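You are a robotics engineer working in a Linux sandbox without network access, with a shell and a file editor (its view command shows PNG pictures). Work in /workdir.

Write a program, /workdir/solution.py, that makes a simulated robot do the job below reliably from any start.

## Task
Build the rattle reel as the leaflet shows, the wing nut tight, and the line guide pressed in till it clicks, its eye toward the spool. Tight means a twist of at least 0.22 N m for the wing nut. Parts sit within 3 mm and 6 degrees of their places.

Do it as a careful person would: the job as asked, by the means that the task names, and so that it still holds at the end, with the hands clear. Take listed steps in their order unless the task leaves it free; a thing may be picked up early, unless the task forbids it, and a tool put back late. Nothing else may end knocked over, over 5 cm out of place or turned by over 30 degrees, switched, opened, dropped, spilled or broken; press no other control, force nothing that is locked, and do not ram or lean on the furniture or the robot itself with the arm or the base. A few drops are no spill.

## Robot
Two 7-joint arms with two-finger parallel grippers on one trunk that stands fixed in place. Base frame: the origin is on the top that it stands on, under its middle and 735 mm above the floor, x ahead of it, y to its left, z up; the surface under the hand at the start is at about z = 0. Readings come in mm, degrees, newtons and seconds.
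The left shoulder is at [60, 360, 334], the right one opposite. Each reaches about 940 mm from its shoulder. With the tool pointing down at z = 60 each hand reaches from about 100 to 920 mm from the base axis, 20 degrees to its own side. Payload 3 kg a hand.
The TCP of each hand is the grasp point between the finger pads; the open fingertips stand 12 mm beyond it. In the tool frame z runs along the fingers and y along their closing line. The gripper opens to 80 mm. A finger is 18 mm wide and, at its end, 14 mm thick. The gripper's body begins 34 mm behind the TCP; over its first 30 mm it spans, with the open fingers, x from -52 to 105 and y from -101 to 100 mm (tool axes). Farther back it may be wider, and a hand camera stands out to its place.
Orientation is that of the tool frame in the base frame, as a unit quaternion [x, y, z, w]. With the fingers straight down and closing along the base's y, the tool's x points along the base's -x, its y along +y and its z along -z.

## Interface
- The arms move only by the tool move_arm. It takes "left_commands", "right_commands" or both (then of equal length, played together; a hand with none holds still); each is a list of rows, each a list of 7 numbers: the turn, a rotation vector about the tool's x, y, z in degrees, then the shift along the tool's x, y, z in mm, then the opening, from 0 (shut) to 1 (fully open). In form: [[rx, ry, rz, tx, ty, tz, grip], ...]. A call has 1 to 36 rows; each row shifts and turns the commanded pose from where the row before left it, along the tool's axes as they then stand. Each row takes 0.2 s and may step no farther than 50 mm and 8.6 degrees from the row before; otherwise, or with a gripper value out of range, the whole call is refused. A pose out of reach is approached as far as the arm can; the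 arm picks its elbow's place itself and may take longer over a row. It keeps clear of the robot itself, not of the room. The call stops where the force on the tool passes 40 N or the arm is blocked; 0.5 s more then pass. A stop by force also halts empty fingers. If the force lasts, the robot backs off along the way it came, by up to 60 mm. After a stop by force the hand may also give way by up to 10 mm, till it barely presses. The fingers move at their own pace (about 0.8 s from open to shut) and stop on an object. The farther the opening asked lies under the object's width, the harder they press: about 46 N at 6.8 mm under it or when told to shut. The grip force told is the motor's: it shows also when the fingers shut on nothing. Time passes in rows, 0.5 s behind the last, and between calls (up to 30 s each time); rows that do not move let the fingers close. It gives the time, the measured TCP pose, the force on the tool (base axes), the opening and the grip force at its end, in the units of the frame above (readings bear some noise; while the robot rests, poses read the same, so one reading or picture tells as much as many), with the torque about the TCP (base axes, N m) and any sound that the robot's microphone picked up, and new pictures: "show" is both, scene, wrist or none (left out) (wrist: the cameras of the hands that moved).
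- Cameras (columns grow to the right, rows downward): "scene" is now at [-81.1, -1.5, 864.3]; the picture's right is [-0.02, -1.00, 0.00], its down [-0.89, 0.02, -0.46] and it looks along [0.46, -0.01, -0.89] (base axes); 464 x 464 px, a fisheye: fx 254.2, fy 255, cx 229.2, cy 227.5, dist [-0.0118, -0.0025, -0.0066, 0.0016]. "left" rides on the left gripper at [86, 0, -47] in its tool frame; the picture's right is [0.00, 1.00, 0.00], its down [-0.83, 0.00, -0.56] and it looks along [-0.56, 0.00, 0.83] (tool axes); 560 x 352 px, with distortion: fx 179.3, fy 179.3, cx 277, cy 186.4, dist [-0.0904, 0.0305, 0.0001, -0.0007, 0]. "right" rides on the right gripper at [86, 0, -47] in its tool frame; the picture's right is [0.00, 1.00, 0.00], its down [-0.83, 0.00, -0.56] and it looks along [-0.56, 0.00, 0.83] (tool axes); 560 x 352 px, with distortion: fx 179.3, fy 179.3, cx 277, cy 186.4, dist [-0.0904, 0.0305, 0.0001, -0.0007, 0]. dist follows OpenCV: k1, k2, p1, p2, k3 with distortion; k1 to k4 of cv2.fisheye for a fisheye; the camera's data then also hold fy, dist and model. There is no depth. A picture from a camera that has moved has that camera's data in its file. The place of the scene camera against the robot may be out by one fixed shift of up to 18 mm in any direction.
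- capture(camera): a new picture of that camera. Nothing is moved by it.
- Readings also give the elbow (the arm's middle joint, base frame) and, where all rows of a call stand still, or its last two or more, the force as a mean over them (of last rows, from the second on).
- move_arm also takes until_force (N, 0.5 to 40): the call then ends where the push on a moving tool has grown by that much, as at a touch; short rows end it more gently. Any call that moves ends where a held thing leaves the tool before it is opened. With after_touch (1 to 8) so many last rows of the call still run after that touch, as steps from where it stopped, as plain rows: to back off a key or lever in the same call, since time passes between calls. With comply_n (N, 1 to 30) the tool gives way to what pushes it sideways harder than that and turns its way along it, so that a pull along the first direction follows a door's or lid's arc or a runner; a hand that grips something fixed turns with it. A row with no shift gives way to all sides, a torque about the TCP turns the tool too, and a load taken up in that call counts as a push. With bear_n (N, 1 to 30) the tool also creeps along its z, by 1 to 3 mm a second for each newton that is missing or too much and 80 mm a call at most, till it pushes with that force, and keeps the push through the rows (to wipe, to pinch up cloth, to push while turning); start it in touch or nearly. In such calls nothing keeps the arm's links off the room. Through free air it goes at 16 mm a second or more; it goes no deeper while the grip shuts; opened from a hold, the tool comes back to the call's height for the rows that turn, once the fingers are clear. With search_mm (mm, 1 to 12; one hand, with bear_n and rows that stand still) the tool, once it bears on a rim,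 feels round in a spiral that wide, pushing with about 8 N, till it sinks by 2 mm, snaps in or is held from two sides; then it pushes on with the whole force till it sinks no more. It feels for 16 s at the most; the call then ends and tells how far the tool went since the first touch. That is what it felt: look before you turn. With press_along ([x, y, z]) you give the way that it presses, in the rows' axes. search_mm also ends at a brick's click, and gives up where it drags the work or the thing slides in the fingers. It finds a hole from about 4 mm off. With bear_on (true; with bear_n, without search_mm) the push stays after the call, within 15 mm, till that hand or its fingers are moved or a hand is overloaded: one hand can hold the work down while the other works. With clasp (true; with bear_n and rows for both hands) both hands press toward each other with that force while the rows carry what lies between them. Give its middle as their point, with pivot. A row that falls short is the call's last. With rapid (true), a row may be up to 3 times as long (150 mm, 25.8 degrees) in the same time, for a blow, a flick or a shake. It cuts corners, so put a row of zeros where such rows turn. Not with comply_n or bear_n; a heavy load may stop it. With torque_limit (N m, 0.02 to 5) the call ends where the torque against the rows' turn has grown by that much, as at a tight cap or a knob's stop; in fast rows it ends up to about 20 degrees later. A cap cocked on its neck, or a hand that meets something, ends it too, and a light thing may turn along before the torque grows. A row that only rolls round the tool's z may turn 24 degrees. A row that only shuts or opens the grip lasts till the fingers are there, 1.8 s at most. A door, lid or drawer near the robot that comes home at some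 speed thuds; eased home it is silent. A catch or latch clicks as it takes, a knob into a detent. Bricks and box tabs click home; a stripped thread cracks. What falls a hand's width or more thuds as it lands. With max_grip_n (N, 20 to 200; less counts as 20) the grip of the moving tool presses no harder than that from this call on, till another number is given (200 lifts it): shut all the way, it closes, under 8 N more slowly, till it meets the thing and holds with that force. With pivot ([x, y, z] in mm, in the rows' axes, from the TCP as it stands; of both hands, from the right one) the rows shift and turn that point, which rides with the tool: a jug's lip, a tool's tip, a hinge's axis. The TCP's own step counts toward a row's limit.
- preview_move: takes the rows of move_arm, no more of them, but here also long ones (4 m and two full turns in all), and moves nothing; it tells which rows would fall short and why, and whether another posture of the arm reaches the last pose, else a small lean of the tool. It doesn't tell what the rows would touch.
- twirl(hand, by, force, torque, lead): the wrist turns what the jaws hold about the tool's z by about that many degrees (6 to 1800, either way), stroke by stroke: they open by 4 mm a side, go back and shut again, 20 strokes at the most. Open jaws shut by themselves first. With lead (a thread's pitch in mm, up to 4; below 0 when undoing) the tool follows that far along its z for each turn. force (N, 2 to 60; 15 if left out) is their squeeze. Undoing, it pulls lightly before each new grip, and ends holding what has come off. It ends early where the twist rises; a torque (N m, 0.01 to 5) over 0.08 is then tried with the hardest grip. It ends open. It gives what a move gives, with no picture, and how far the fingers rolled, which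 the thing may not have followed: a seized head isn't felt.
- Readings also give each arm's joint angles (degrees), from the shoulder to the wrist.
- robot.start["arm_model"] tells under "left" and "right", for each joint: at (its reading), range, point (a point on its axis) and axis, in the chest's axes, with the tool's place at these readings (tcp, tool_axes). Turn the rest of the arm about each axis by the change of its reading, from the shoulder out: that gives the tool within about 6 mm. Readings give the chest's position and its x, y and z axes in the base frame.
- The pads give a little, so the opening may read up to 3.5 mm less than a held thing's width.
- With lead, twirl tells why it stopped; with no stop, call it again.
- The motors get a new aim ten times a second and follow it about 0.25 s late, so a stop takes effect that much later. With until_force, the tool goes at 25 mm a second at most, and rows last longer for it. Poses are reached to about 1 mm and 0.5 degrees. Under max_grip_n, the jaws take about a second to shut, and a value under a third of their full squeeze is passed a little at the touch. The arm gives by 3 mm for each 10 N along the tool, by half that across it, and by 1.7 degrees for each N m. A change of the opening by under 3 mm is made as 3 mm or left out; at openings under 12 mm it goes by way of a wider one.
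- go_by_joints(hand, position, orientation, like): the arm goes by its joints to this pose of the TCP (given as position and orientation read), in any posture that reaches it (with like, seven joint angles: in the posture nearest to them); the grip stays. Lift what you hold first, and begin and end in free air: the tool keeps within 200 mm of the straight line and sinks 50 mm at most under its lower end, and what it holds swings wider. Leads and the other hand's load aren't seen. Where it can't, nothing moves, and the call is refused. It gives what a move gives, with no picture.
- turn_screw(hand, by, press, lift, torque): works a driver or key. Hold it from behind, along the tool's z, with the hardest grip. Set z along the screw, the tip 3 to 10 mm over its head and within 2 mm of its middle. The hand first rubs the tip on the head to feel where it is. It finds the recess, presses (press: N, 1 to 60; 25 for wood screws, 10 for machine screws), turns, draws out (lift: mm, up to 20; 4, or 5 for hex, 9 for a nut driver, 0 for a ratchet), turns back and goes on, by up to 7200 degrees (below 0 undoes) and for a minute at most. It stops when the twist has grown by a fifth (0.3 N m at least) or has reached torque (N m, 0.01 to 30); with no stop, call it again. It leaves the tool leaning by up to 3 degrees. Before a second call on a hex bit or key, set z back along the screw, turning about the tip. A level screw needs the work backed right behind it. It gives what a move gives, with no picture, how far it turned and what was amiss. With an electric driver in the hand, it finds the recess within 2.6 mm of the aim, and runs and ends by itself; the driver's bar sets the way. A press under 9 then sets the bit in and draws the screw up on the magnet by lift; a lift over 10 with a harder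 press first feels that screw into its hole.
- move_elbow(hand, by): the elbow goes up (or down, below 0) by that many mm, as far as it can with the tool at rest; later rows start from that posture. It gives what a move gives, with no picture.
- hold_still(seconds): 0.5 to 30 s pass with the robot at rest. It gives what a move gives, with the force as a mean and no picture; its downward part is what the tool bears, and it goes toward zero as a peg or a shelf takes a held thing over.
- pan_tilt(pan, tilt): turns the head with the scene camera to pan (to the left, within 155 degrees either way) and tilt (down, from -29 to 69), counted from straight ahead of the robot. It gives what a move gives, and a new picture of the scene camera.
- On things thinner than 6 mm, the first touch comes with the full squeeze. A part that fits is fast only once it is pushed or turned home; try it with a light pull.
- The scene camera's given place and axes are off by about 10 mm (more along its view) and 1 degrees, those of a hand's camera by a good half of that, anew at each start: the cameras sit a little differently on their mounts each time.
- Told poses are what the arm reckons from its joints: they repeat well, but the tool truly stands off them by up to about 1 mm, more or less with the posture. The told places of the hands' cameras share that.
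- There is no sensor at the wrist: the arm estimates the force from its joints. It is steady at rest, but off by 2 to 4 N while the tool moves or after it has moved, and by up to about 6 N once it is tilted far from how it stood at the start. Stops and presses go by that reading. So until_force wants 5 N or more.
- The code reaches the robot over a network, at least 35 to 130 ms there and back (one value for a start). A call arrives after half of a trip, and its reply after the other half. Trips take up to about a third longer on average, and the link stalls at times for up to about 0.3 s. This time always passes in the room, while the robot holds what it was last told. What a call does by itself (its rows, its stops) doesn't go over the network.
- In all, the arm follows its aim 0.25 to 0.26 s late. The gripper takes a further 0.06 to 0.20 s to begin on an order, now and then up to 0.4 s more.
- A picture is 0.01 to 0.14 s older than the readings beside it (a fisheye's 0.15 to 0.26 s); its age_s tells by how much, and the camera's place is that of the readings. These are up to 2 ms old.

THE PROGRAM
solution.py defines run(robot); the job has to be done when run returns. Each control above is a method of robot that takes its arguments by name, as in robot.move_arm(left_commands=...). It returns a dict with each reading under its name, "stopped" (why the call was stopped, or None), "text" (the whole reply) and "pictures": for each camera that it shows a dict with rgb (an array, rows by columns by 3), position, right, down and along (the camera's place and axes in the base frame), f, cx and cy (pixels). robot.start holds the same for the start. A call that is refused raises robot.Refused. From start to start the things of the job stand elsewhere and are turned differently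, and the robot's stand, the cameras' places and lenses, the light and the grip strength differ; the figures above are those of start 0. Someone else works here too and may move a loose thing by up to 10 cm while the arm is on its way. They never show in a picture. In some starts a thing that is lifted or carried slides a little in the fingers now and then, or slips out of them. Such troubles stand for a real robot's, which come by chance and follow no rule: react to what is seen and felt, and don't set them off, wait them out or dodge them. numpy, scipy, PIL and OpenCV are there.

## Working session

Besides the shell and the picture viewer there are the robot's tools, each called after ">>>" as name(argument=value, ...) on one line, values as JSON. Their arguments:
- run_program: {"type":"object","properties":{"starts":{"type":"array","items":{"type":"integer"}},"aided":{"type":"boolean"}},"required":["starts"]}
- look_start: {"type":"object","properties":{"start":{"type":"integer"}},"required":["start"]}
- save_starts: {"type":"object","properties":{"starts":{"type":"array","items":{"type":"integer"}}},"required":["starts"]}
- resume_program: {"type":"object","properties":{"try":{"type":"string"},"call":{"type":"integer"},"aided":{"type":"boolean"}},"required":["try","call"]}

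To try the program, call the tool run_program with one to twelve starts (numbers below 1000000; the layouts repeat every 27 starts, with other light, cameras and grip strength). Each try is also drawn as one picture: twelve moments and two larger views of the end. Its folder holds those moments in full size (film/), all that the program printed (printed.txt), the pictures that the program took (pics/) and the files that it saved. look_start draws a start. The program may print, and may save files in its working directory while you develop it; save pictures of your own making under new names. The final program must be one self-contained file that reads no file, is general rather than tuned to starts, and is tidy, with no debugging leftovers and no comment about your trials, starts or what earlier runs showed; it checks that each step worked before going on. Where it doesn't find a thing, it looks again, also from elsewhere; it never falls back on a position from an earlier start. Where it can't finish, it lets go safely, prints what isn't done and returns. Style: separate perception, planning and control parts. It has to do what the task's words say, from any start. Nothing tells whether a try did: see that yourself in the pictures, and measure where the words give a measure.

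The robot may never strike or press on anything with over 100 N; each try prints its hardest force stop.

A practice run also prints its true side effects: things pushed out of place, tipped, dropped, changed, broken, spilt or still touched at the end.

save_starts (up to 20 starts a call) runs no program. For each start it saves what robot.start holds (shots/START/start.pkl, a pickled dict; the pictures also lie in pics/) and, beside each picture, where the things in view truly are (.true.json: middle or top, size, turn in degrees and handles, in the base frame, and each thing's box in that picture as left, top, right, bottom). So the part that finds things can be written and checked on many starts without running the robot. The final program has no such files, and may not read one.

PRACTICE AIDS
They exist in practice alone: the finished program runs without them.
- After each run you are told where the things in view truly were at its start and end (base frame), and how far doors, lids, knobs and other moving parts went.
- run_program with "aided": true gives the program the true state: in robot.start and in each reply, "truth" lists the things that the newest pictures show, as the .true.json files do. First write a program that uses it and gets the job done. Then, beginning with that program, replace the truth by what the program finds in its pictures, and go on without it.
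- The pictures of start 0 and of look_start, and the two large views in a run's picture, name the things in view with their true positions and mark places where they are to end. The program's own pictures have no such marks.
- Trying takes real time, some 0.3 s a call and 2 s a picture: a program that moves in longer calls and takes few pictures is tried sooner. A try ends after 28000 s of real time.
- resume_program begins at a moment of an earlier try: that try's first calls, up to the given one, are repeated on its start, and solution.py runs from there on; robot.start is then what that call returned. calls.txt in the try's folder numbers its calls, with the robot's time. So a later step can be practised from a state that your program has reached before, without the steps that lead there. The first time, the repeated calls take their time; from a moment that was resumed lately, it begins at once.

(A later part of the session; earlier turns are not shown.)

```bash
cd /workdir; cat src/a_head.py src/b_kit.py src/c_vision.py
```

```text
"""Builds the rattle reel with two arms.

The file has five parts: the kit's shapes, perception, planning, control and the job itself.
Lengths are in mm, forces in N, angles in degrees; poses are in the robot's base frame.
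"""
import functools
import itertools
from collections import Counter
from typing import NamedTuple

import cv2
import numpy as np
from scipy.ndimage import maximum_filter1d
from scipy.spatial.transform import Rotation

# ======================================================================================
# Geometry
# ======================================================================================

EX, EY, EZ = np.eye(3)
HANDS = ("left", "right")


def unit(v):
    v = np.asarray(v, float)
    return v / np.maximum(np.linalg.norm(v, axis=-1, keepdims=True), 1e-12)


def turn(axis, degrees):
    return Rotation.from_rotvec(unit(axis) * np.radians(degrees)).as_matrix()


def turn_between(a, b):
    """The least rotation that takes direction a to direction b."""
    axis = np.cross(a, b)
    if np.linalg.norm(axis) < 1e-9:
        axis = np.cross(a, EX if abs(a[0]) < 0.9 else EY)
    return turn(axis, angle_between(a, b))


def angle_between(a, b):
    return float(np.degrees(np.arccos(np.clip(unit(a) @ unit(b), -1, 1))))


def heading_of(v):
    return float(np.degrees(np.arctan2(v[1], v[0])))


def toward(heading):
    return np.array([np.cos(np.radians(heading)), np.sin(np.radians(heading)), 0.0])


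def wrap(angle, period=360.0):
    return (angle + period / 2) % period - period / 2


class Pose:
    """A rigid placement. pose(points) maps points out of it, a @ b chains two."""

    def __init__(self, p=(0, 0, 0), R=None):
        self.p = np.array(p, float)
        self.R = np.eye(3) if R is None else np.array(R, float)

    def __call__(self, points):
        return np.asarray(points, float) @ self.R.T + self.p

    def __matmul__(self, other):
        return Pose(self(other.p), self.R @ other.R)

    def local(self, points):
        return (np.asarray(points, float) - self.p) @ self.R

    def inverse(self):
        return Pose(-self.p @ self.R, self.R.T)

    def shifted(self, step):
        return Pose(self.p + step, self.R)

    def turned(self, R, about=None):
        about = self.p if about is None else about
        return Pose(about + R @ (self.p - about), R @ self.R)

    @property
    def axis(self):
        return self.R[:, 2]

    @property
    def yaw(self):
        return heading_of(self.R[:, 0])

    @property
    def tilt(self):
        return angle_between(self.axis, EZ)


def upright(p, yaw=0.0):
    return Pose(p, turn(EZ, yaw))


def tool_down(heading, lean=0.0):
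    """Tool axes with the camera looking along the heading; a lean swings the fingers that way."""
    return turn(EZ, heading) @ np.diag([-1.0, 1.0, -1.0]) @ turn(EY, -lean)


class Shape:
    """Edges that a thing shows and the solids that it fills, in its own frame."""

    def __init__(self):
        self.rings, self.walls, self.lines = [], [], []
        self.cylinders, self.boxes = [], []

    def ring(self, r, z, at=(0, 0), dark=False, frame=None):
        self.rings.append(((frame or Pose()) @ Pose([*at, z]), r, dark))
        return self

    def wall(self, r0, z0, r1, z1, at=(0, 0)):
        self.walls.append((np.array([*at, 0.0]), r0, z0, r1, z1))
        return self

    def line(self, *corners):
        corners = np.array(corners, float)
        self.lines += zip(corners[:-1], corners[1:])
        return self

    def solid_cylinder(self, r, z0, z1, at=(0, 0), frame=None):
        self.cylinders.append(((frame or Pose()) @ Pose([*at, (z0 + z1) / 2]), r, (z1 - z0) / 2))
        return self

    def solid_box(self, low, high, frame=None):
        low, high = np.minimum(low, high), np.maximum(low, high)
        self.boxes.append(((frame or Pose()) @ Pose((low + high) / 2), (high - low) / 2))
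        return self

    def cylinder(self, r, z0, z1, at=(0, 0), foot=True):
        if foot:
            self.ring(r, z0, at)
        return self.ring(r, z1, at).wall(r, z0, r, z1, at).solid_cylinder(r, z0, z1, at)

    def block(self, low, high):
        (x0, y0, _), (x1, y1, z) = low, high
        return self.line((x0, y0, z), (x1, y0, z), (x1, y1, z), (x0, y1, z), (x0, y0, z)).solid_box(low, high)

    def edges(self, eye):
        """Points on the edges seen from the eye, their tangents, and 1 where the inside is dark."""
        points, tangents, dark = [], [], []
        for frame, r, is_dark in self.rings:
            a = np.linspace(0, 2 * np.pi, int(np.clip(5 * r, 16, 120)), endpoint=False)
            points.append(frame(r * np.c_[np.cos(a), np.sin(a), 0 * a]))
            tangents.append(np.c_[-np.sin(a), np.cos(a), 0 * a] @ frame.R.T)
            dark.append(np.full(len(a), float(is_dark)))
        segments = list(self.lines)
        for centre, r0, z0, r1, z1 in self.walls:
            gap = eye - centre
            r_at_eye = r0 + (r1 - r0) * (gap[2] - z0) / (z1 - z0)
            spread = np.degrees(np.arccos(np.clip(r_at_eye / max(np.hypot(*gap[:2]), 1e-6), -1, 1)))
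            for side in (-1, 1):
                out = toward(heading_of(gap) + side * spread)
                segments.append((centre + r0 * out + z0 * EZ, centre + r1 * out + z1 * EZ))
        for k, (a, b) in enumerate(segments):
            length = np.linalg.norm(b - a)
            count = int(np.clip(length / (1.2 if k >= len(self.lines) or length < 30 else 3.0), 3, 70))
            points.append(a + np.outer((np.arange(count) + 1) / (count + 1), b - a))
            tangents.append(np.tile(unit(b - a), (count, 1)))
            dark.append(np.zeros(count))
        return np.vstack(points), np.vstack(tangents), np.concatenate(dark)

    def spheres(self):
        """Middles and radii of spheres round the solids, the boxes first."""
        return (np.array([solid[0].p for solid in self.boxes + self.cylinders]).reshape(-1, 3),
                np.array([np.linalg.norm(half) for _, half in self.boxes] +
                         [np.hypot(r, half) for _, r, half in self.cylinders]))

    def hides(self, eye, points, grow=0.0):
        """Which of the points lie behind or inside this shape's solids."""
        hidden = np.zeros(len(points), bool)
        middles, radii = self.spheres[0] - eye, self.spheres[1] + 2 * abs(grow)
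        near = (middles ** 2).sum(1) - (unit(points - eye) @ middles.T) ** 2 < radii ** 2
        for k in np.flatnonzero(near.any(0)):
            frame, *size = (self.boxes + self.cylinders)[k]
            start = frame.local(eye)
            way = frame.local(points[near[:, k]]) - start + 1e-9
            t0, t1 = (-size[-1] - grow - start) / way, (size[-1] + grow - start) / way
            enter, leave = np.minimum(t0, t1), np.maximum(t0, t1)
            if len(size) == 2:
                a, b = (way[:, :2] ** 2).sum(1), way[:, :2] @ start[:2]
                root = np.sqrt(np.maximum(b * b - a * (start[:2] @ start[:2] - (size[0] + grow) ** 2), 0))
                enter[:, :2], leave[:, :2] = ((-b - root) / a)[:, None], ((-b + root) / a)[:, None]
            hidden[near[:, k]] |= np.maximum(enter.max(1), 0) < np.minimum(leave.min(1), 1)
        return hidden

    def hulls(self):
        """For each solid, the corner points that span it."""
        signs = np.array(list(itertools.product((-1, 1), repeat=3)))
        rim = np.array([toward(a) + side * EZ for a in range(0, 360, 15) for side in (-1, 1)])
        return ([frame(signs * half) for frame, half in self.boxes] +
                [frame(rim * [r, r, half]) for frame, r, half in self.cylinders])

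    def corners(self):
        return np.vstack(self.hulls)

    @property
    def middle(self):
        return (self.corners.min(0) + self.corners.max(0)) / 2

    @property
    def radius(self):
        return np.linalg.norm(self.corners - self.middle, axis=1).max()

    def skin(self, step):
        """Points on the faces of the solids, at most a step apart."""
        def ticks(half):
            return np.linspace(-half, half, int(2 * half / step) + 2)

        points = []
        for frame, half in self.boxes:
            q = np.stack(np.meshgrid(*map(ticks, half)), -1).reshape(-1, 3)
            points.append(frame(q[(np.abs(q) > half - 1e-6).any(1)]))
        for frame, r, half in self.cylinders:
            around = np.array([toward(a) for a in np.linspace(0, 360, int(6.3 * r / step) + 6, endpoint=False)])
            points += [frame(r * around + z * EZ) for z in ticks(half)]
            points += [frame(x * around + z * EZ) for z in (-half, half) for x in np.arange(step / 2, r, step)]
        return np.vstack(points)

    def distance(self, points):
        """Signed distance of the points from this shape's solids."""
        best = np.full(len(points), np.inf)
        gaps = [np.abs(frame.local(points)) - half for frame, half in self.boxes]
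        for frame, r, half in self.cylinders:
            q = frame.local(points)
            gaps.append(np.c_[np.hypot(q[:, 0], q[:, 1]) - r, np.abs(q[:, 2]) - half])
        for gap in gaps:
            best = np.minimum(best, np.linalg.norm(np.maximum(gap, 0), axis=1) + np.minimum(gap.max(1), 0))
        return best


class Body:
    """A shape at a pose."""

    def __init__(self, shape, pose, name=""):
        self.shape, self.pose, self.name = shape, pose, name

    def at(self, pose):
        return Body(self.shape, pose, self.name)

    @property
    def middle(self):
        return self.pose(self.shape.middle)

    @property
    def lowest(self):
        return self.pose(self.shape.corners)[:, 2].min()

    @property
    def highest(self):
        return self.pose(self.shape.corners)[:, 2].max()

    def hides(self, eye, points, grow=0.0):
        return self.shape.hides(self.pose.local(eye), self.pose.local(points), grow)

    def distance(self, points):
        return self.shape.distance(self.pose.local(points))


def resting(shape, place, R):
    """The pose of a shape that is turned so, with its middle over the place and its lowest point on it."""
    body = Body(shape, Pose(place - R @ shape.middle, R))
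    return body.pose.shifted((place[2] - body.lowest) * EZ)


# ======================================================================================
# The kit and the robot: shapes in their own frames (a part's origin is the middle of its foot)
# ======================================================================================

BOARD_TOP = 12.0
BOARD_HALF = (280.0, 140.0)
BRACKET_ON_BOARD = Pose([0, -45, BOARD_TOP])
LEAFLET_BEHIND_BOARD = Pose([10, 168, 0])
BRACKET_TOP = 19.0
AXLE_AT, AXLE_TOP = (22.5, 0.0), 116.0
NUT_SEAT = 103.0
THREAD, PITCH = 7.7, 1.25  # how far the wing nut is screwed down to its seat, and how far by one turn
GUIDE_HOLE_AT = (-57.5, 0.0)
DISC_RADIUS, DISC_TOP = 52.0, 12.0
RUNG_HOLES = [38.1 * toward(60 * k)[:2] for k in range(6)]
BELL_PINS = [22.0 * toward(30 + 120 * k)[:2] for k in range(3)]
PIN_TOP = 41.0

# Where the board holds the parts that have a holder.
HOLDERS = {
    "bushing": [(0, 80, 12)],
    "washer": [(60, 80, 20)],
    "rung": [(x, y, 16) for x in (150, 200, 250) for y in (35, 90)],
    "guide": [(250, -95, 18)],
}


def board_shape():
    shape = Shape().block((-BOARD_HALF[0], -BOARD_HALF[1], 0), (*BOARD_HALF, BOARD_TOP))
    for y in (35, 90):
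        shape.block((130, y - 13, 12), (270, y + 13, 30))
    shape.block((237, -108, 12), (263, -82, 27))
    for end, side in itertools.product((-1, 1), repeat=2):
        shape.block((end * 53.5, -45 + side * 38.5, 12), (end * 83.5, -45 + side * 48.5, 20))
    for end in (-1, 1):
        shape.block((end * 83.5, -70, 12), (end * 93.5, -20, 20))
    for x in (150, 200, 250):
        shape.solid_cylinder(1.6, 12, 22, (x, -35))
    shape.solid_cylinder(3.5, 12, 22, (-60, 80)).solid_cylinder(3.5, 12, 34, (0, 80))
    return shape.solid_cylinder(3.5, 12, 26, (60, 80)).solid_cylinder(8, 12, 20, (60, 80))


def bracket_shape():
    shape = Shape().block((-82.3, -37.4, 0), (82.3, 37.4, BRACKET_TOP))
    return shape.cylinder(4, BRACKET_TOP, AXLE_TOP - 0.7, AXLE_AT).ring(4, BRACKET_TOP, GUIDE_HOLE_AT, dark=True)


def spool_shape(hub_radius, height, pins=(), rungs=()):
    shape = Shape().cylinder(DISC_RADIUS, 0, DISC_TOP).cylinder(hub_radius, DISC_TOP, height)
    shape.ring(6.5, height, dark=True)
    for at in RUNG_HOLES:
        if any(np.linalg.norm(at - rung) < 5 for rung in rungs):
            shape.cylinder(4.95, DISC_TOP, 54.8, at, foot=False)
        else:
            shape.ring(5.1, DISC_TOP - (0.7 if pins else 0.0), at, dark=True)
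    for at in pins:
        shape.wall(1.5, DISC_TOP, 1.5, PIN_TOP - 1, at).solid_cylinder(1.5, DISC_TOP, PIN_TOP, at)
    return shape


def bell_shape():
    shape = Shape().ring(8.5, 0.5).ring(4.0, 17.4).ring(2.3, 17.9, dark=True)
    profile = [(8.5, 0.5), (7.25, 5.0), (6.8, 12.0), (5.7, 15.5), (4.1, 17.3)]
    for (r0, z0), (r1, z1) in zip(profile, profile[1:]):
        shape.wall(r0, z0, r1, z1).solid_cylinder(r1, 0, z1)
    return shape.solid_cylinder(8.5, 0, 0.8).solid_cylinder(7.8, 0, 2.5)


def nut_shape():
    shape = Shape().cylinder(8.9, 0, 10.3).ring(4.0, 10.3, dark=True).ring(4.0, 0, dark=True)
    for side in (-1, 1):
        wing = Pose([side * 13.9, 0, 14.1], turn(EX, 90))
        shape.ring(6.45, -1.9, frame=wing).ring(6.45, 1.9, frame=wing).solid_cylinder(6.45, -1.9, 1.9, frame=wing)
    return shape


def guide_shape():
    shape = Shape().ring(6.3, 9).wall(6.3, 9, 6.3, 42).solid_cylinder(6.3, 9, 43).solid_cylinder(4, 0, 9)
    eye = Pose([0, 0, 52], turn(EY, 90))
    for x in (-3.15, 3.15):
        shape.ring(9, x, frame=eye).ring(4.5, x, frame=eye)
    return shape.solid_cylinder(9, -3.15, 3.15, frame=eye)


def leaflet_shape():
    """The sheet leans back from its foot, which is the origin."""
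    sheet = Pose(R=turn(EX, 63))
    shape = Shape().line(*sheet([(-210, 0, 0), (-210, 297, 0), (210, 297, 0), (210, 0, 0), (-210, 0, 0)]))
    for y in range(0, 297, 27):
        shape.solid_box((-210, y, -6), (210, y + 27, 0), sheet)
    return shape


def stand_shape():
    """The feet of the head's mast and of the arms."""
    shape = Shape().solid_cylinder(48, 0, 140).solid_box((-105, -28, 85), (78, 28, 115))
    for y in (-360, 360):
        shape.solid_cylinder(75, 0, 140, (60, y))
        shape.solid_box((-95, y - 100, 0), (95, y + 100, 25)).solid_box((-95, y - 75, 0), (60, y + 75, 140))
    return shape


BOARD = board_shape()
LEAFLET = leaflet_shape()
STAND = stand_shape()
MASTS = Shape().solid_cylinder(35, 0, 900).solid_cylinder(75, 0, 400, (60, 360)).solid_cylinder(75, 0, 400, (60, -360))
BRACKET = bracket_shape()
SHAPES = {
    "spacer": Shape().cylinder(12, 0, 12).ring(4.2, 12, dark=True).ring(4.2, 0, dark=True),
    "bushing": Shape().cylinder(6.2, 0.7, 68.3).ring(4.3, 68.3, dark=True),
    "red half": spool_shape(11, 44, BELL_PINS),
    "bell": bell_shape(),
    "rung": Shape().cylinder(4.95, 1.2, 50.8),
    "cream half": spool_shape(13, 24),
    "washer": Shape().cylinder(12.9, 0, 3).ring(4.4, 3),
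    "wing nut": nut_shape(),
    "guide": guide_shape(),
}

# How a part is turned when it has come to rest other than on its foot.
LYING = {"spacer": turn(EX, 90), "bushing": turn(EX, 90), "bell": turn(EX, 97), "rung": turn(EX, 90),
         "wing nut": turn(EX, 123), "guide": turn(EY, 90)}
# The turn about its axis after which a part looks the same; round parts aren't listed.
PERIODS = {"red half": 120, "cream half": 60, "wing nut": 180, "guide": 180}

# Colours against the board's, as logarithms of red / green, blue / green and green: the usual one,
# and how it changes from shade to light.
COLOURS = {
    "board": ((0.0, 0.0, -0.05), (0.0, 0.0, 0.3)),
    "table": ((0.29, -0.42, 0.3), (-0.03, 0.09, 0.25)),
    "spacer": ((0.16, -0.16, 0.6), (0.0, 0.02, 0.2)),
    "bushing": ((0.52, -0.45, -0.8), (-0.09, 0.15, 0.1)),
    "red half": ((0.95, -0.2, -0.5), (-0.3, 0.04, 0.4)),
    "bell": ((0.39, -0.92, -0.12), (-0.07, 0.22, 0.3)),
    "rung": ((0.29, -0.41, 0.42), (-0.03, 0.05, 0.2)),
    "cream half": ((0.18, -0.22, 0.55), (-0.01, 0.03, 0.2)),
    "washer": ((0.15, -0.09, -0.77), (0.0, 0.0, 0.12)),
    "wing nut": ((0.16, -0.14, 0.1), (0.0, 0.02, 0.35)),
    "guide": ((-0.4, -0.52, -0.07), (0.1, 0.08, 0.15)),
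}

CAMERA_IN_TOOL = Pose([85.7, 0.0, -47.6], turn(EY, -34.2) @ turn(EZ, 90))
FINGERTIP = 12.3
FULL_OPENING = 80.0


@functools.lru_cache(maxsize=64)
def gripper_shape(opening):
    shape = Shape().solid_box((-23, -102, -60), (23, 102, -33))
    for side in (-1, 1):
        y = side * opening / 2
        shape.solid_box((-9, y, -6.5), (9, y + side * 14.5, FINGERTIP))
        shape.solid_box((-10.5, y + side * 8, -14), (10.5, y + side * 21, -6.5))
        shape.solid_box((-10.5, y + side * 12, -34), (10.5, y + side * 26.5, -14))
    return shape


def finger_marks(opening):
    """The borders between the black pads and the white fingers."""
    shape = Shape()
    for side in (-1, 1):
        y = side * (opening / 2 + 9.0)
        out = y + side * 5.3
        shape.line((-7, y, -6.5), (9, y, -6.5), (9, y, 9.3), (9, out, 9.3), (9, out, -6.5))
    return shape


# ======================================================================================
# Perception: cameras and edge fitting
# ======================================================================================

class Mount:
    """How a camera truly sits on its mount, against its told place (in the camera's axes)."""

    def __init__(self):
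        self.error = Pose()
        self.board_colour = np.zeros(3)


class View:
    """One picture with the place that it was taken from."""

    def __init__(self, picture, mount, tool=None, opening=80.0):
        self.rgb = np.ascontiguousarray(picture["rgb"][:, :, :3])
        self.image = cv2.GaussianBlur(self.rgb.astype(np.float32), (0, 0), 0.6)
        self.focal = np.array([picture["f"], picture.get("fy", picture["f"])], float)
        self.centre = np.array([picture["cx"], picture["cy"]], float)
        self.dist = np.r_[picture.get("dist", []), np.zeros(5)][:5]
        self.fisheye = picture.get("model") == "fisheye"
        axes = np.array([picture["right"], picture["down"], picture["along"]], float).T
        self.told = Pose(picture["position"], Rotation.from_matrix(axes).as_matrix())
        self.mount, self.tool, self.opening = mount, None, opening
        if tool is not None:
            self.tool = Pose(tool.p, self.told.R @ CAMERA_IN_TOOL.R.T)
            self.told = self.tool @ CAMERA_IN_TOOL
        self.drift = np.zeros(3)
        self.fields = {}

    @property
    def pose(self):
        return (self.told @ self.mount.error).shifted(self.drift)

    @property
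    def eye(self):
        return self.pose.p

    def gripper(self):
        return [] if self.tool is None else [Body(gripper_shape(self.opening), self.tool.shifted(self.drift))]

    def project(self, points):
        """Pixels of the points, and which of them fall inside the picture."""
        q = self.pose.local(points)
        k = self.dist
        if self.fisheye:
            side = np.maximum(np.hypot(q[:, 0], q[:, 1]), 1e-9)
            a = np.arctan2(side, q[:, 2])
            scale = a * (1 + k[0] * a ** 2 + k[1] * a ** 4 + k[2] * a ** 6 + k[3] * a ** 8) / side
            flat, ahead = q[:, :2] * scale[:, None], a < 1.05
        else:
            x, y = (q[:, :2] / np.maximum(q[:, 2:], 1e-3)).T
            r2 = x * x + y * y
            scale = 1 + k[0] * r2 + k[1] * r2 ** 2 + k[4] * r2 ** 3
            flat = np.c_[x * scale + 2 * k[2] * x * y + k[3] * (r2 + 2 * x * x),
                         y * scale + k[2] * (r2 + 2 * y * y) + 2 * k[3] * x * y]
            ahead = (q[:, 2] > 5) & (r2 < 3.5)
        pixels = np.clip(flat * self.focal + self.centre, -1e4, 1e4)
        size = np.array(self.rgb.shape[1::-1])
        return pixels, ahead & (pixels > 4).all(1) & (pixels < size - 5).all(1)

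    def rays(self, pixels):
        K = np.array([[self.focal[0], 0, self.centre[0]], [0, self.focal[1], self.centre[1]], [0, 0, 1]])
        pixels = np.array(pixels, float).reshape(-1, 1, 2)
        if self.fisheye:
            flat = cv2.fisheye.undistortPoints(pixels, K, self.dist[:4])
        else:
            flat = cv2.undistortPointsIter(pixels, K, self.dist, None, None, (3, 40, 1e-8))
        return unit(np.c_[flat[:, 0], np.ones(len(flat))]) @ self.pose.R.T

    def on_level(self, pixels, z):
        rays = self.rays(pixels)
        return self.eye + rays * ((z - self.eye[2]) / np.minimum(rays[:, 2], -1e-3))[:, None]

    def colours(self, pixels, image=None):
        """The picture's colours at an array of pixels of any shape."""
        image = self.image if image is None else image
        flat = np.asarray(pixels, np.float32).reshape(-1, 2)
        padded = np.resize(flat, (-(-len(flat) // 1000) * 1000, 2)).reshape(-1, 1000, 2)
        if not len(flat):
            return np.zeros((*np.shape(pixels)[:-1], image[0, 0].size))
        values = cv2.remap(image, padded, None, cv2.INTER_CUBIC, borderMode=cv2.BORDER_REPLICATE)
        return values.reshape(len(padded) * 1000, -1)[:len(flat)].reshape(*np.shape(pixels)[:-1], -1)

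    def tones(self):
        red, green, blue = np.log(self.image + 6).transpose(2, 0, 1)
        return np.dstack([red - green, blue - green, green])

    def likeness(self, name):
        """Per pixel, 0 to 1: how much more it has this thing's colour than the board's or the table's."""
        def fitness(kind):
            usual, shading = COLOURS[kind]
            spread = np.diag([0.04, 0.045, 0.16]) ** 2 + np.outer(shading, shading)
            gap = self.tones - self.mount.board_colour - usual
            return np.exp(-0.5 * (gap @ np.linalg.inv(spread) * gap).sum(2))

        if name not in self.fields:
            own = fitness(name)
            share = (own / (own + fitness("board") + fitness("table") + 0.003)).astype(np.float32)
            self.fields[name] = cv2.medianBlur(share, 5)
        return self.fields[name]

    def sees(self, points, others=(), grow=0.5):
        seen = self.project(points)[1]
        for other in [*others, *self.gripper()]:
            seen[seen] = ~other.hides(self.eye, points[seen], grow)
        return seen


def visible_edges(view, body, others=(), on_gripper=False):
    """Points of the body's edges in view, with their pixels, normals in the picture and darkness."""
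    points, tangents, dark = body.shape.edges(body.pose.local(view.eye))
    points, tangents = body.pose(points), tangents @ body.pose.R.T
    lifted = points + 1.2 * unit(view.eye - points)
    seen = ~body.hides(view.eye, lifted, -0.3)
    seen &= view.project(points)[1] if on_gripper else view.sees(lifted, [b for b in others if b is not body], 0.8)
    points, tangents, dark = points[seen], tangents[seen], dark[seen]
    pixels = view.project(points)[0]
    along = unit(view.project(points + 0.1 * tangents)[0] - pixels)
    return points, pixels, np.c_[-along[:, 1], along[:, 0]], dark


def edge_strength(view, pixels, normals, dark, reach):
    """Contrast across each edge point at offsets along its normal: (offsets, strengths)."""
    offsets = np.arange(-reach - 1.0, reach + 1.01, 0.5)
    along = np.c_[normals[:, 1], -normals[:, 0]]
    across = pixels[:, None] + offsets[:, None] * normals[:, None]
    profile = sum(view.colours(across + side * along[:, None]) for side in (-0.8, 0.0, 0.8)) / 3
    slope = profile[:, 2:] - profile[:, :-2]
    strength = np.linalg.norm(slope, axis=2)
    return offsets[1:-1], np.where(dark[:, None] * slope.sum(2) < 0, 0.0, strength)


def match_edges(view, pixels, normals, dark, reach):
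    """For each edge point: how far off along its normal the picture's edge lies, and a weight."""
    offsets, strength = edge_strength(view, pixels, normals, dark, reach)
    before, here, after = strength[:, :-2], strength[:, 1:-1], strength[:, 2:]
    nearness = np.exp(-0.5 * (offsets[1:-1] / (0.6 * reach)) ** 2)
    merit = np.where((here > before) & (here >= after), np.sqrt(here) * nearness, 0.0)
    rows, best = np.arange(len(pixels)), merit.argmax(1)
    a, b, c = before[rows, best], here[rows, best], after[rows, best]
    offset = offsets[1:-1][best] + 0.25 * (a - c) / np.minimum(a - 2 * b + c, -1e-6)
    found = merit[rows, best] > 0
    return np.where(found, offset, 0.0), found * np.clip((b - 3.0) / 12.0, 0, 1)


def fit(views, free, others=(), reaches=(4, 3, 2, 1.5, 1.5), mount=None, drift=0.0, focus=None):
    """Moves bodies till their edges lie on those of the pictures; gives the share that matched.

    free lists (body, sigmas) or (body, sigmas, frame): how far the body may shift along (mm) and
    turn about (degrees) the frame's axes. With mount, those are the same for the cameras' mounts,
    which the fingers then help to fix; drift is how far each view may stand off its told place.
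    Edges near the focus count most.
    """
    mounts = list({id(v.mount): v.mount for v in views}.values()) if mount is not None else []
    to_radians = np.array([1, 1, 1, *[np.pi / 180] * 3])
    sigmas = np.concatenate([np.array(f[1]) * to_radians for f in free] +
                            [np.array(mount) * to_radians for _ in mounts] + [np.full(3 * len(views), drift)])
    frames = [f[2] if len(f) > 2 else Pose(f[0].pose.p) for f in free]
    bodies = [f[0] for f in free]
    first_view = 6 * (len(free) + len(mounts))
    total = np.zeros(len(sigmas))
    share = 0.0
    for reach in reaches:
        rows, misses, weights = [], [], []
        for v, view in enumerate(views):
            items = list(enumerate(bodies))
            if mounts and view.tool is not None:
                items.append((None, Body(finger_marks(view.opening), view.tool.shifted(view.drift))))
            for b, body in items:
                points, pixels, normals, dark = visible_edges(view, body, [*bodies, *others], b is None)
                if not len(points):
                    continue
                miss, weight = match_edges(view, pixels, normals, dark, reach)
                if focus is not None:
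                    weight = weight / (1 + (np.linalg.norm(points - focus, axis=1) / 70) ** 2)
                g = np.stack([((view.project(points + 0.05 * e)[0] - pixels) * normals).sum(1) / 0.05
                              for e in np.eye(3)], 1)
                J = np.zeros((len(points), len(sigmas)))
                if b is not None:
                    J[:, 6 * b:6 * b + 6] = np.c_[g @ frames[b].R, np.cross(points - frames[b].p, g) @ frames[b].R]
                    J[:, first_view + 3 * v:first_view + 3 * v + 3] = -g
                if mounts:
                    m, cam = 6 * (len(free) + mounts.index(view.mount)), view.pose
                    J[:, m:m + 6] = -np.c_[g @ cam.R, np.cross(points - cam.p, g) @ cam.R]
                rows.append(J * sigmas)
                misses.append(miss)
                weights.append(weight)
        if not rows:
            return 0.0
        J, miss, weight = np.vstack(rows), np.concatenate(misses), np.concatenate(weights)
        step = np.zeros(len(sigmas))
        for scale in (0.7 * reach, 0.5 * reach, 0.35 * reach, 0.3 * reach):
            w = weight / (1 + ((miss - J @ step) / scale) ** 2) ** 2 / 0.7 ** 2
            step = np.linalg.solve(J.T @ (J * w[:, None]) + np.eye(len(step)), J.T @ (w * miss) - total)
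        share = float(np.mean(weight * (np.abs(miss - J @ step) < 0.7)))
        total += step
        step = step * sigmas
        for b, body in enumerate(bodies):
            shift, spin = frames[b].R @ step[6 * b:6 * b + 3], frames[b].R @ step[6 * b + 3:6 * b + 6]
            body.pose = body.pose.turned(Rotation.from_rotvec(spin).as_matrix(), frames[b].p).shifted(shift)
            frames[b] = frames[b].shifted(shift)
        for k, m in enumerate(mounts):
            d = step[6 * (len(free) + k):][:6]
            m.error = m.error @ Pose(d[:3], Rotation.from_rotvec(d[3:]).as_matrix())
        for v, view in enumerate(views):
            view.drift = view.drift + step[first_view + 3 * v:][:3]
    return share


def edge_field(view, blur):
    """Per pixel, the doubled direction of the edge there; its length nears 1 on a clear edge."""
    if blur not in view.fields:
        gx = cv2.Sobel(view.image, cv2.CV_32F, 1, 0, scale=0.25)
        gy = cv2.Sobel(view.image, cv2.CV_32F, 0, 1, scale=0.25)
        xx, yy, xy = (gx * gx).sum(2), (gy * gy).sum(2), (gx * gy).sum(2)
        field = np.dstack([xx - yy, 2 * xy]) / (xx + yy + 12.0 ** 2)[:, :, None]
        view.fields[blur] = cv2.GaussianBlur(field, (0, 0), blur)
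    return view.fields[blur]


def scan(views, body, shifts, others=(), blur=1.0, most=250, on_gripper=False):
    """How well the body's edges agree with the pictures (-1 to 1) at each of the shifts."""
    score, count = np.zeros(len(shifts)), 0
    for view in views:
        points, _, normals, _ = visible_edges(view, body, others, on_gripper)
        keep = slice(None, None, len(points) // most + 1)
        points, (nx, ny) = points[keep], normals[keep].T
        if len(points):
            pixels = view.project((points + shifts[:, None]).reshape(-1, 3))[0]
            size = np.array(view.rgb.shape[1::-1])
            col, row = np.clip(np.rint(pixels), 0, size - 1).astype(int).T
            field = edge_field(view, blur)[row, col].reshape(len(shifts), -1, 2)
            score += field[:, :, 0] @ (nx * nx - ny * ny) + field[:, :, 1] @ (2 * nx * ny)
            count += len(points)
    return score / max(count, 20)


def grid(reach, step, axes=(EX, EY)):
    ticks = np.arange(-round(reach / step), round(reach / step) + 1) * step
    return np.array(list(itertools.product(ticks, repeat=len(axes)))) @ np.array(axes)
```

```bash
cd /workdir; cat src/d_detect.py
```

```text
# ======================================================================================
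# Perception: the board, the cameras' mounts and the parts
# ======================================================================================

FOUND, SURE = 0.3, 0.6
# A rung has the colour of its rack, and so agrees less with its picture.
FAINTNESS = {"rung": 0.6}


def top_view(view, frame, half, step, z):
    """The picture laid flat on level z of the frame: (colours, which cells are in view)."""
    xs, ys = np.meshgrid(np.arange(-half[0], half[0] + 1, step), np.arange(-half[1], half[1] + 1, step))
    pixels, inside = view.project(frame(np.c_[xs.ravel(), ys.ravel(), np.full(xs.size, z)]))
    return view.colours(pixels).reshape(*xs.shape, 3), inside.reshape(xs.shape)


def find_board(view):
    """The blue parts board in the head's picture, to about 2 cm, or None."""
    step, middle = 5.0, np.array([350.0, 0.0, 0.0])
    xs, ys = np.meshgrid(np.arange(-310, 311, step), np.arange(-170, 171, step))
    on_board = (np.abs(xs) < BOARD_HALF[0]) & (np.abs(ys) < BOARD_HALF[1])
    cells = np.c_[xs.ravel(), ys.ravel(), np.full(xs.size, BOARD_TOP + 3)]
    wood = (BOARD.distance(cells) < 1) | (BRACKET.distance(BRACKET_ON_BOARD.local(cells)) < 1)
    pattern = np.where(on_board & ~wood.reshape(xs.shape), 1.0, -1.0).astype(np.float32)
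    best = (-1.0, None)
    for yaw in range(0, 180, 2):
        frame = upright(middle, yaw)
        colours, inside = top_view(view, frame, (750, 750), step, BOARD_TOP)
        blueness = np.log((colours[:, :, 2].clip(0) + 8) / (colours[:, :, 0].clip(0) + 8))
        blue = (np.clip(blueness / 0.15, 0, 1) * inside).astype(np.float32)
        for flip in (0, 180):
            scores = cv2.matchTemplate(blue, pattern[::-1, ::-1] if flip else pattern, cv2.TM_CCORR)
            _, score, _, corner = cv2.minMaxLoc(scores / (pattern > 0).sum())
            if score > best[0]:
                best = (score, upright(frame([corner[0] * step - 440, corner[1] * step - 580, 0]), yaw + flip))
    return best[1] if best[0] > 0.35 else None


def seat_camera_on_fingers(views):
    """A first, rough correction of a hand camera's place from where it sees the fingers."""
    view = views[0]
    for reach, step, blur in ((16, 1.6, 2.0), (2, 0.5, 1.0)):
        shifts = grid(reach, step, np.eye(3))
        score = sum(scan([v], Body(finger_marks(v.opening), v.tool), shifts @ v.pose.R.T, blur=blur,
                         on_gripper=True) for v in views)
        view.mount.error = view.mount.error @ Pose(-shifts[score.argmax()])


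def calibrate(views, board, bracket):
    """Fixes a hand camera's mount and the places of board and bracket; gives the share matched."""
    seat_camera_on_fingers(views)
    for view in views:
        seen = board.at(board.pose)
        for reach, step, blur in ((51, 3.0, 2.5), (4, 1.0, 1.0)):
            shifts = grid(reach, step)
            score = scan([view], seen, shifts, blur=blur)
            score += scan([view], bracket.at(seen.pose @ BRACKET_ON_BOARD), shifts, blur=blur)
            seen.pose = seen.pose.shifted(shifts[score.argmax()])
        view.drift = board.pose.p - seen.pose.p
    offset = np.median([view.drift for view in views], axis=0)
    board.pose = board.pose.shifted(-offset)
    for view in views:
        view.drift = np.zeros(3)
    loose = (5, 5, 2, 0, 0, 2)
    fit(views, [(board, loose)], reaches=(9, 7, 6, 5, 4, 3), mount=(3, 3, 3, 1, 1, 1), drift=0.1)
    bracket.pose = board.pose @ BRACKET_ON_BOARD
    return fit(views, [(board, loose), (bracket, loose)], reaches=(3, 2.5, 2, 1.5, 1.5),
               mount=(3, 3, 3, 1, 1, 1), drift=0.2)


def locate_leaflet(views, scene):
    shifts = grid(48, 3.0, scene.board.pose.R.T[:2])
    tries = [scene.leaflet.at(scene.leaflet.pose.turned(turn(EZ, yaw))) for yaw in range(-6, 7)]
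    scores = np.array([scan(views, body, shifts, [scene.board], blur=1.5) for body in tries])
    best, shift = np.unravel_index(scores.argmax(), scores.shape)
    if scores.max() > 0.4:
        scene.leaflet.pose = tries[best].pose.shifted(shifts[shift])
        fit(views, [(scene.leaflet, (5, 5, 0, 1, 0, 2), scene.leaflet.pose)], [scene.board])


def learn_board_colour(views, scene):
    points = scene.board.pose(grid(130, 13, (2 * EX, EY)) + (BOARD_TOP + 1) * EZ)
    tones = [view.colours(view.project(points[view.sees(points, scene.solids())])[0], view.tones) for view in views]
    views[0].mount.board_colour = np.median(np.vstack(tones), axis=0)


def overlap(views, body, others):
    """How well the body's outline and the patch of its colour cover each other, 0 to 1."""
    common = either = 0.0
    for view in views:
        pixels, inside = view.project(body.pose(body.shape.corners))
        if inside.mean() > 0.5:
            low, high = pixels.min(0), pixels.max(0)
            ticks = [np.linspace(a - 0.3 * (b - a), b + 0.3 * (b - a), 40) for a, b in zip(low, high)]
            pixels = np.stack(np.meshgrid(*ticks), -1).reshape(-1, 2)
            rays, depth = view.rays(pixels), np.linalg.norm(body.middle - view.eye)
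            depths = np.minimum(depth, (body.lowest + 3 - view.eye[2]) / np.minimum(rays[:, 2], -1e-3))
            seen = view.sees(view.eye + rays * depths[:, None], others, 1.0)
            covered = body.hides(view.eye, view.eye + 2 * depth * rays[seen])
            like = view.colours(pixels[seen], view.likeness(body.name))[:, 0].clip(0, 1)
            common += (like * covered).sum()
            either += np.maximum(like, covered).sum() + 0.1 * (~seen).sum()
    return common / max(either, 100.0)


def settle(views, body, others, sigmas, reach=0.0):
    """Lays the body on its picture from up to reach mm off; gives how well it agrees there, 0 to 1."""
    if reach:
        shifts = grid(reach, reach / 5)
        body.pose = body.pose.shifted(shifts[scan(views, body, shifts, others).argmax()])
    share = fit(views, [(body, sigmas, Pose(body.middle))], others, reaches=(4, 3, 2, 1.5))
    return float(np.sqrt(share * overlap(views, body, others)))


def colour_peaks(views, name, scene, frame, half, most):
    """Places within the area round the frame where the part's colour stands on the table in all views."""
    step, shape = 3.0, SHAPES[name]
    xs, ys = np.meshgrid(np.arange(-half[0], half[0] + 1, step), np.arange(-half[1], half[1] + 1, step))
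    points = frame(np.c_[xs.ravel(), ys.ravel(), np.zeros(xs.size)])
    size = np.ptp(shape.corners, axis=0)
    points[:, 2] = scene.ground(points) + min(size.min() / 2, 8.0)
    total, count = np.zeros(xs.size), np.zeros(xs.size)
    for view in views:
        seen = view.sees(points, scene.solids(), 1.0)
        seen[seen] = view.sees(points[seen], [scene.stand, scene.leaflet, Body(MASTS, Pose())], 6.0)
        total[seen] += view.colours(view.project(points[seen])[0], view.likeness(name))[:, 0]
        count += seen
    colour = (total / (count + 0.3)).reshape(xs.shape)
    blur = np.median(size) / 4 / step
    merit = cv2.GaussianBlur(colour, (0, 0), blur) - cv2.GaussianBlur(colour, (0, 0), 4 * blur)
    peaks = np.flatnonzero((merit >= cv2.dilate(merit, np.ones((int(4 * blur) | 3,) * 2))) & (merit > 0.1))
    return points[peaks[np.argsort(-merit.ravel()[peaks])][:most]]


def stances(name, place, scene):
    """The ways in which the part may rest with its middle over the place: lists of poses, with sigmas."""
    shape = SHAPES[name]
    foot = shape.corners[shape.corners[:, 2] < 1.5] * [1, 1, 0]
    level = np.median(scene.ground(place + 0.4 * foot))
    slope = np.linalg.lstsq(np.c_[foot[:, :2], np.ones(len(foot))], scene.ground(place + foot), rcond=None)[0]
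    place = np.array([*place[:2], level])
    spins = [turn(EZ, yaw) for yaw in range(0, PERIODS.get(name, 1), 6 if "half" in name else 12)]
    yield [resting(shape, place, R) for R in spins], (3, 3, 0.5, 0.7, 0.7, 6)
    if "half" in name and 0.03 < np.hypot(*slope[:2]) < 0.4:
        tipped = turn_between(EZ, unit([-slope[0], -slope[1], 1]))
        yield [Pose([*resting(shape, place, tipped).p[:2], slope[2] + 1], tipped @ R) for R in spins], (4, 4, 3, 5, 5, 6)
    if name == "wing nut" and any(body.distance(place + 3 * EZ + grid(20, 2)).min() < 0 for body in scene.solids()):
        yield [resting(shape, place, turn(EZ, yaw) @ turn(EY, 20)) for yaw in range(0, 360, 15)], (3, 3, 2, 8, 8, 8)
    if name in LYING:
        yield [resting(shape, place, turn(EZ, yaw) @ LYING[name]) for yaw in range(0, 360, 15)], (3, 3, 0.5, 1, 1, 10)


def recognise(views, name, place, scene):
    """The likeliest pose of such a part at about this place: (agreement, body)."""
    others, found = scene.solids(), []
    middle = np.array([*place[:2], scene.ground(place[None])[0] + 10])
    views = sorted((view for view in views if view.sees(middle[None], others)[0]),
                   key=lambda view: np.linalg.norm(view.eye - middle))[:3]
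    shifts = grid(*((12, 2.0) if "half" in name else (6, 1.2)))
    for poses, sigmas in stances(name, place, scene):
        bodies = [Body(SHAPES[name], pose, name) for pose in poses]
        scores = np.array([scan(views, body, shifts, others, most=150) for body in bodies])
        for k in np.argsort(-scores.max(1))[:3]:
            bodies[k].pose = bodies[k].pose.shifted(shifts[scores[k].argmax()])
            found.append((settle(views, bodies[k], others, sigmas), bodies[k]))
    return max(found, key=lambda item: item[0])


def refit_held(view, held, grip, others, margin):
    """Finds how a part sits in the fingers now; it counts as slid where that matches better by the margin."""
    def pinch(body):
        across = view.tool.R[:, 1]
        return Pose(body.pose(grip.pinch), np.c_[unit(np.cross(across, -body.pose.axis)), across, -body.pose.axis])

    def refit(body):
        spin = 2.0 * (body.name in PERIODS)
        return fit([view], [(body, (0.5, 0.3, 1.0, 0.5, 2.0, spin), pinch(body))], others), body

    if held.name in ("red half", "cream half", "guide"):
        yaws = np.arange(-28, 29, 2) * (1.5 if held.name == "guide" else 1.0)
        turned = [held.at(held.pose @ Pose(R=turn(EZ, yaw))) for yaw in yaws]
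        scores = np.array([scan([view], body, grid(1, 1), others, most=600).max() for body in turned])
        held.pose = turned[(scores - 0.002 * np.abs(yaws)).argmax()].pose
    frame, tips = pinch(held), np.arange(-42, 43, 3)
    share, best = refit(held.at(held.pose))
    if share < SURE:
        shifts = grid(10, 1.0, (0.7 * frame.R[:, 0], frame.R[:, 2]))
        tries = [held.at(held.pose.turned(turn(frame.R[:, 1], tip), frame.p)) for tip in tips]
        scores = np.array([scan([view], body, shifts, others) for body in tries])
        scores -= 0.004 * np.linalg.norm(shifts, axis=1) + 0.002 * np.abs(tips)[:, None]
        slid = [refit(tries[k].at(tries[k].pose.shifted(shifts[scores[k].argmax()]))) for k in np.argsort(-scores.max(1))[:3]]
        share, best = max([(share + margin, best), *slid], key=lambda item: item[0])
    held.pose = best.pose
    return share


class Scene:
    """What the robot knows to stand on the table."""

    AREA = (400, 300)

    def __init__(self, board_pose):
        self.board = Body(BOARD, board_pose, "board")
        self.bracket = Body(BRACKET, board_pose @ BRACKET_ON_BOARD, "bracket")
        self.leaflet = Body(LEAFLET, board_pose @ LEAFLET_BEHIND_BOARD, "leaflet")
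        self.stand = Body(STAND, Pose(), "stand")
        self.loose, self.built, self.empty_spots = [], [], []

    @property
    def axle(self):
        return self.bracket.pose([*AXLE_AT, 0])

    def solids(self, without=None):
        fixed = [self.board, self.bracket, self.leaflet, self.stand]
        return [body for body in fixed + self.loose + self.built if body is not without]

    def ground(self, points):
        """The height of the broad, level top that lies under each point."""
        heights = np.zeros(len(points))
        for body in [self.board, self.bracket, *(b for b in self.built if "half" in b.name)]:
            for frame, *size in body.shape.boxes + body.shape.cylinders:
                q = np.abs((body.pose @ frame).local(points))[:, :2]
                if len(size) == 2:
                    on = (np.hypot(*q.T) < size[0]) & (size[0] > 20)
                else:
                    on = (q < size[0][:2]).all(1) & (size[0][:2].min() > 10)
                heights[on] = np.maximum(heights[on], body.pose(frame.p)[2] + np.atleast_1d(size[-1])[-1])
        return heights

    def register(self, view, focus, held):
        """Shifts the view till the fixed things, above all near the focus, lie on their pictures.

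        The bracket has some play on the board: a look at it follows that, with all that it carries.
        """
        before = self.bracket.pose
        play = np.array([0.5, 0.5, 0, 0, 0, 0.25]) * (np.linalg.norm((focus - before.p)[:2]) < 75)
        fit([view], [(self.board, np.zeros(6)), (self.bracket, play)], self.solids() + held,
            reaches=(3, 2, 1.5, 1.5), drift=0.5, focus=focus)
        for body in self.built:
            body.pose = self.bracket.pose @ before.inverse() @ body.pose

    def fitted(self, name):
        return next(body for body in [self.bracket, *self.built] if body.name == name)

    def refit_spool(self, views, held=(), focus=None):
        """Follows the red half, which has some play and can turn on its bushing, with all that it carries."""
        red = self.fitted("red half")
        rungs = [body for body in self.built if body.name == "rung"]
        spool = Body(spool_shape(11, 44, BELL_PINS, [red.pose.local(rung.pose.p)[:2] for rung in rungs]), red.pose)
        others = [body for body in self.solids(red) if body not in rungs]
        fit(views, [(spool, (0.3, 0.3, 0.2, 0, 0, 3))], [*others, *held], focus=focus)
        change = spool.pose @ red.pose.inverse()
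        for body in self.built[self.built.index(red):]:
            body.pose = change @ body.pose

    def follow_down(self, view, half, seat):
        """Finds a half that was let go on its way to the seat: it may have sunk, and turned a little."""
        shifts = np.outer(np.arange(-1.0, half.pose.p[2] - seat.p[2] + 4), EZ)
        tries = [half.at(upright(seat.p, seat.yaw + spin)) for spin in range(-28, 29, 2)]
        scores = np.array([scan([view], body, shifts, self.solids(), most=600) for body in tries])
        best, shift = np.unravel_index(scores.argmax(), scores.shape)
        half.pose = tries[best].pose.shifted(shifts[shift])
        fit([view], [(half, (0.3, 0.3, 1.0, 0.5, 0.5, 2))], self.solids())

    def refit_nut(self, view, height):
        """Follows the wing nut, which has been turned down to about this height."""
        nut = self.fitted("wing nut")
        tries = [nut.at(upright([*nut.pose.p[:2], height], yaw)) for yaw in range(0, 180, 4)]
        nut.pose = max(tries, key=lambda body: scan([view], body, grid(1, 1), self.solids(nut)).max()).pose
        fit([view], [(nut, (0.3, 0.3, 1.0, 0, 0, 3))], self.solids(nut))

    def stance_of(self, views, rung):
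        """A fitted rung as the views show it: upright, or leaning in its hole."""
        others, pivot = self.solids(rung), rung.pose([0, 0, 4])
        tries = [rung.at(rung.pose)] + [rung.at(rung.pose.turned(turn(toward(way), lean), pivot))
                                        for lean in (8, 13) for way in range(0, 360, 15)]
        scores = np.array([scan(views, body, grid(1, 1), others).max() for body in tries])
        tries = [tries[k] for k in {0, *np.argsort(-scores)[:2]}]
        shares = [fit(views, [(body, (0.5, 0.5, 0.5, 2, 2, 0), Pose(pivot))], others) for body in tries]
        self.shares = shares
        return max(zip(shares, tries), key=lambda item: item[0] - 0.1 * (item[1].pose.tilt > 5))

    def search(self, views, name, count=1, near=None, reach=130, least=FOUND):
        """Looks for loose parts of this name, anywhere or near a place, and takes them into the scene."""
        frame, half = (self.board.pose, self.AREA) if near is None else (Pose(near), (reach, reach))
        found = [recognise(views, name, place, self) for place in colour_peaks(views, name, self, frame, half, count + 3)]
        taken = []
        for agreement, body in sorted(found, key=lambda item: -item[0]):
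            doubted = any(np.linalg.norm(body.middle - spot) < 10 for spot in self.empty_spots)
            apart = all(np.linalg.norm(body.middle - other.middle) > 12 for other in taken)
            if agreement > (SURE if doubted else least) and apart and len(taken) < count:
                taken.append(body)
                if body.pose.tilt < 3.5:
                    body.pose = body.pose.turned(turn_between(body.pose.axis, EZ), body.middle)
        self.loose += taken
        return taken

    def confirm(self, view, part):
        """Refits a loose part to a near view, or looks for it round about; tells whether it is still there."""
        spin = 4 if part.name in PERIODS or part.pose.tilt > 45 else 0
        tip = 2.0 if 3 < part.pose.tilt < 45 else 0.2
        tries = {reach: part.at(part.pose) for reach in (0.0, 4.0)}
        scores = {reach: settle([view], body, self.solids(part), (3, 3, tip / 2, tip, tip, spin), reach)
                  for reach, body in tries.items()}
        reach = max(scores, key=lambda reach: scores[reach] - 0.015 * reach)
        self.agreement = agreement = scores[reach] / FAINTNESS.get(part.name, 1.0)
        if agreement < SURE:
            self.loose.remove(part)
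            if self.search([view], part.name, near=part.middle, least=max(FOUND, agreement + 0.1)) or agreement < FOUND:
                self.empty_spots.append(part.middle)
                return False
            self.loose.append(part)
        part.pose = tries[reach].pose
        return True

    def shows(self, view, part):
        """Whether the view shows the fitted part in its place."""
        seen, others = part.at(part.pose), self.solids(part)
        self.count = len(visible_edges(view, part, others)[0])
        self.seen = seen
        self.share = share = fit([view], [(seen, (0.5, 0.5, 1.0, 1, 1, 3 * (part.name in PERIODS)))], others)
        return self.count > 20 and share > 0.5 and np.linalg.norm(seen.middle - part.middle) < 3.0

    def hanging(self, views, part):
        """The part where it hangs over its place, if the views show it there."""
        shifts = np.outer(np.arange(4.0, 100.0), EZ)
        seen = part.at(part.pose.shifted(shifts[scan(views, part, shifts, self.solids(part)).argmax()]))
        agreement = settle(views, seen, self.solids(part), (1, 1, 2, 3, 3, 3 * (part.name in PERIODS)))
        return seen if agreement > SURE and seen.middle[2] > part.middle[2] + 3.0 else None
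```

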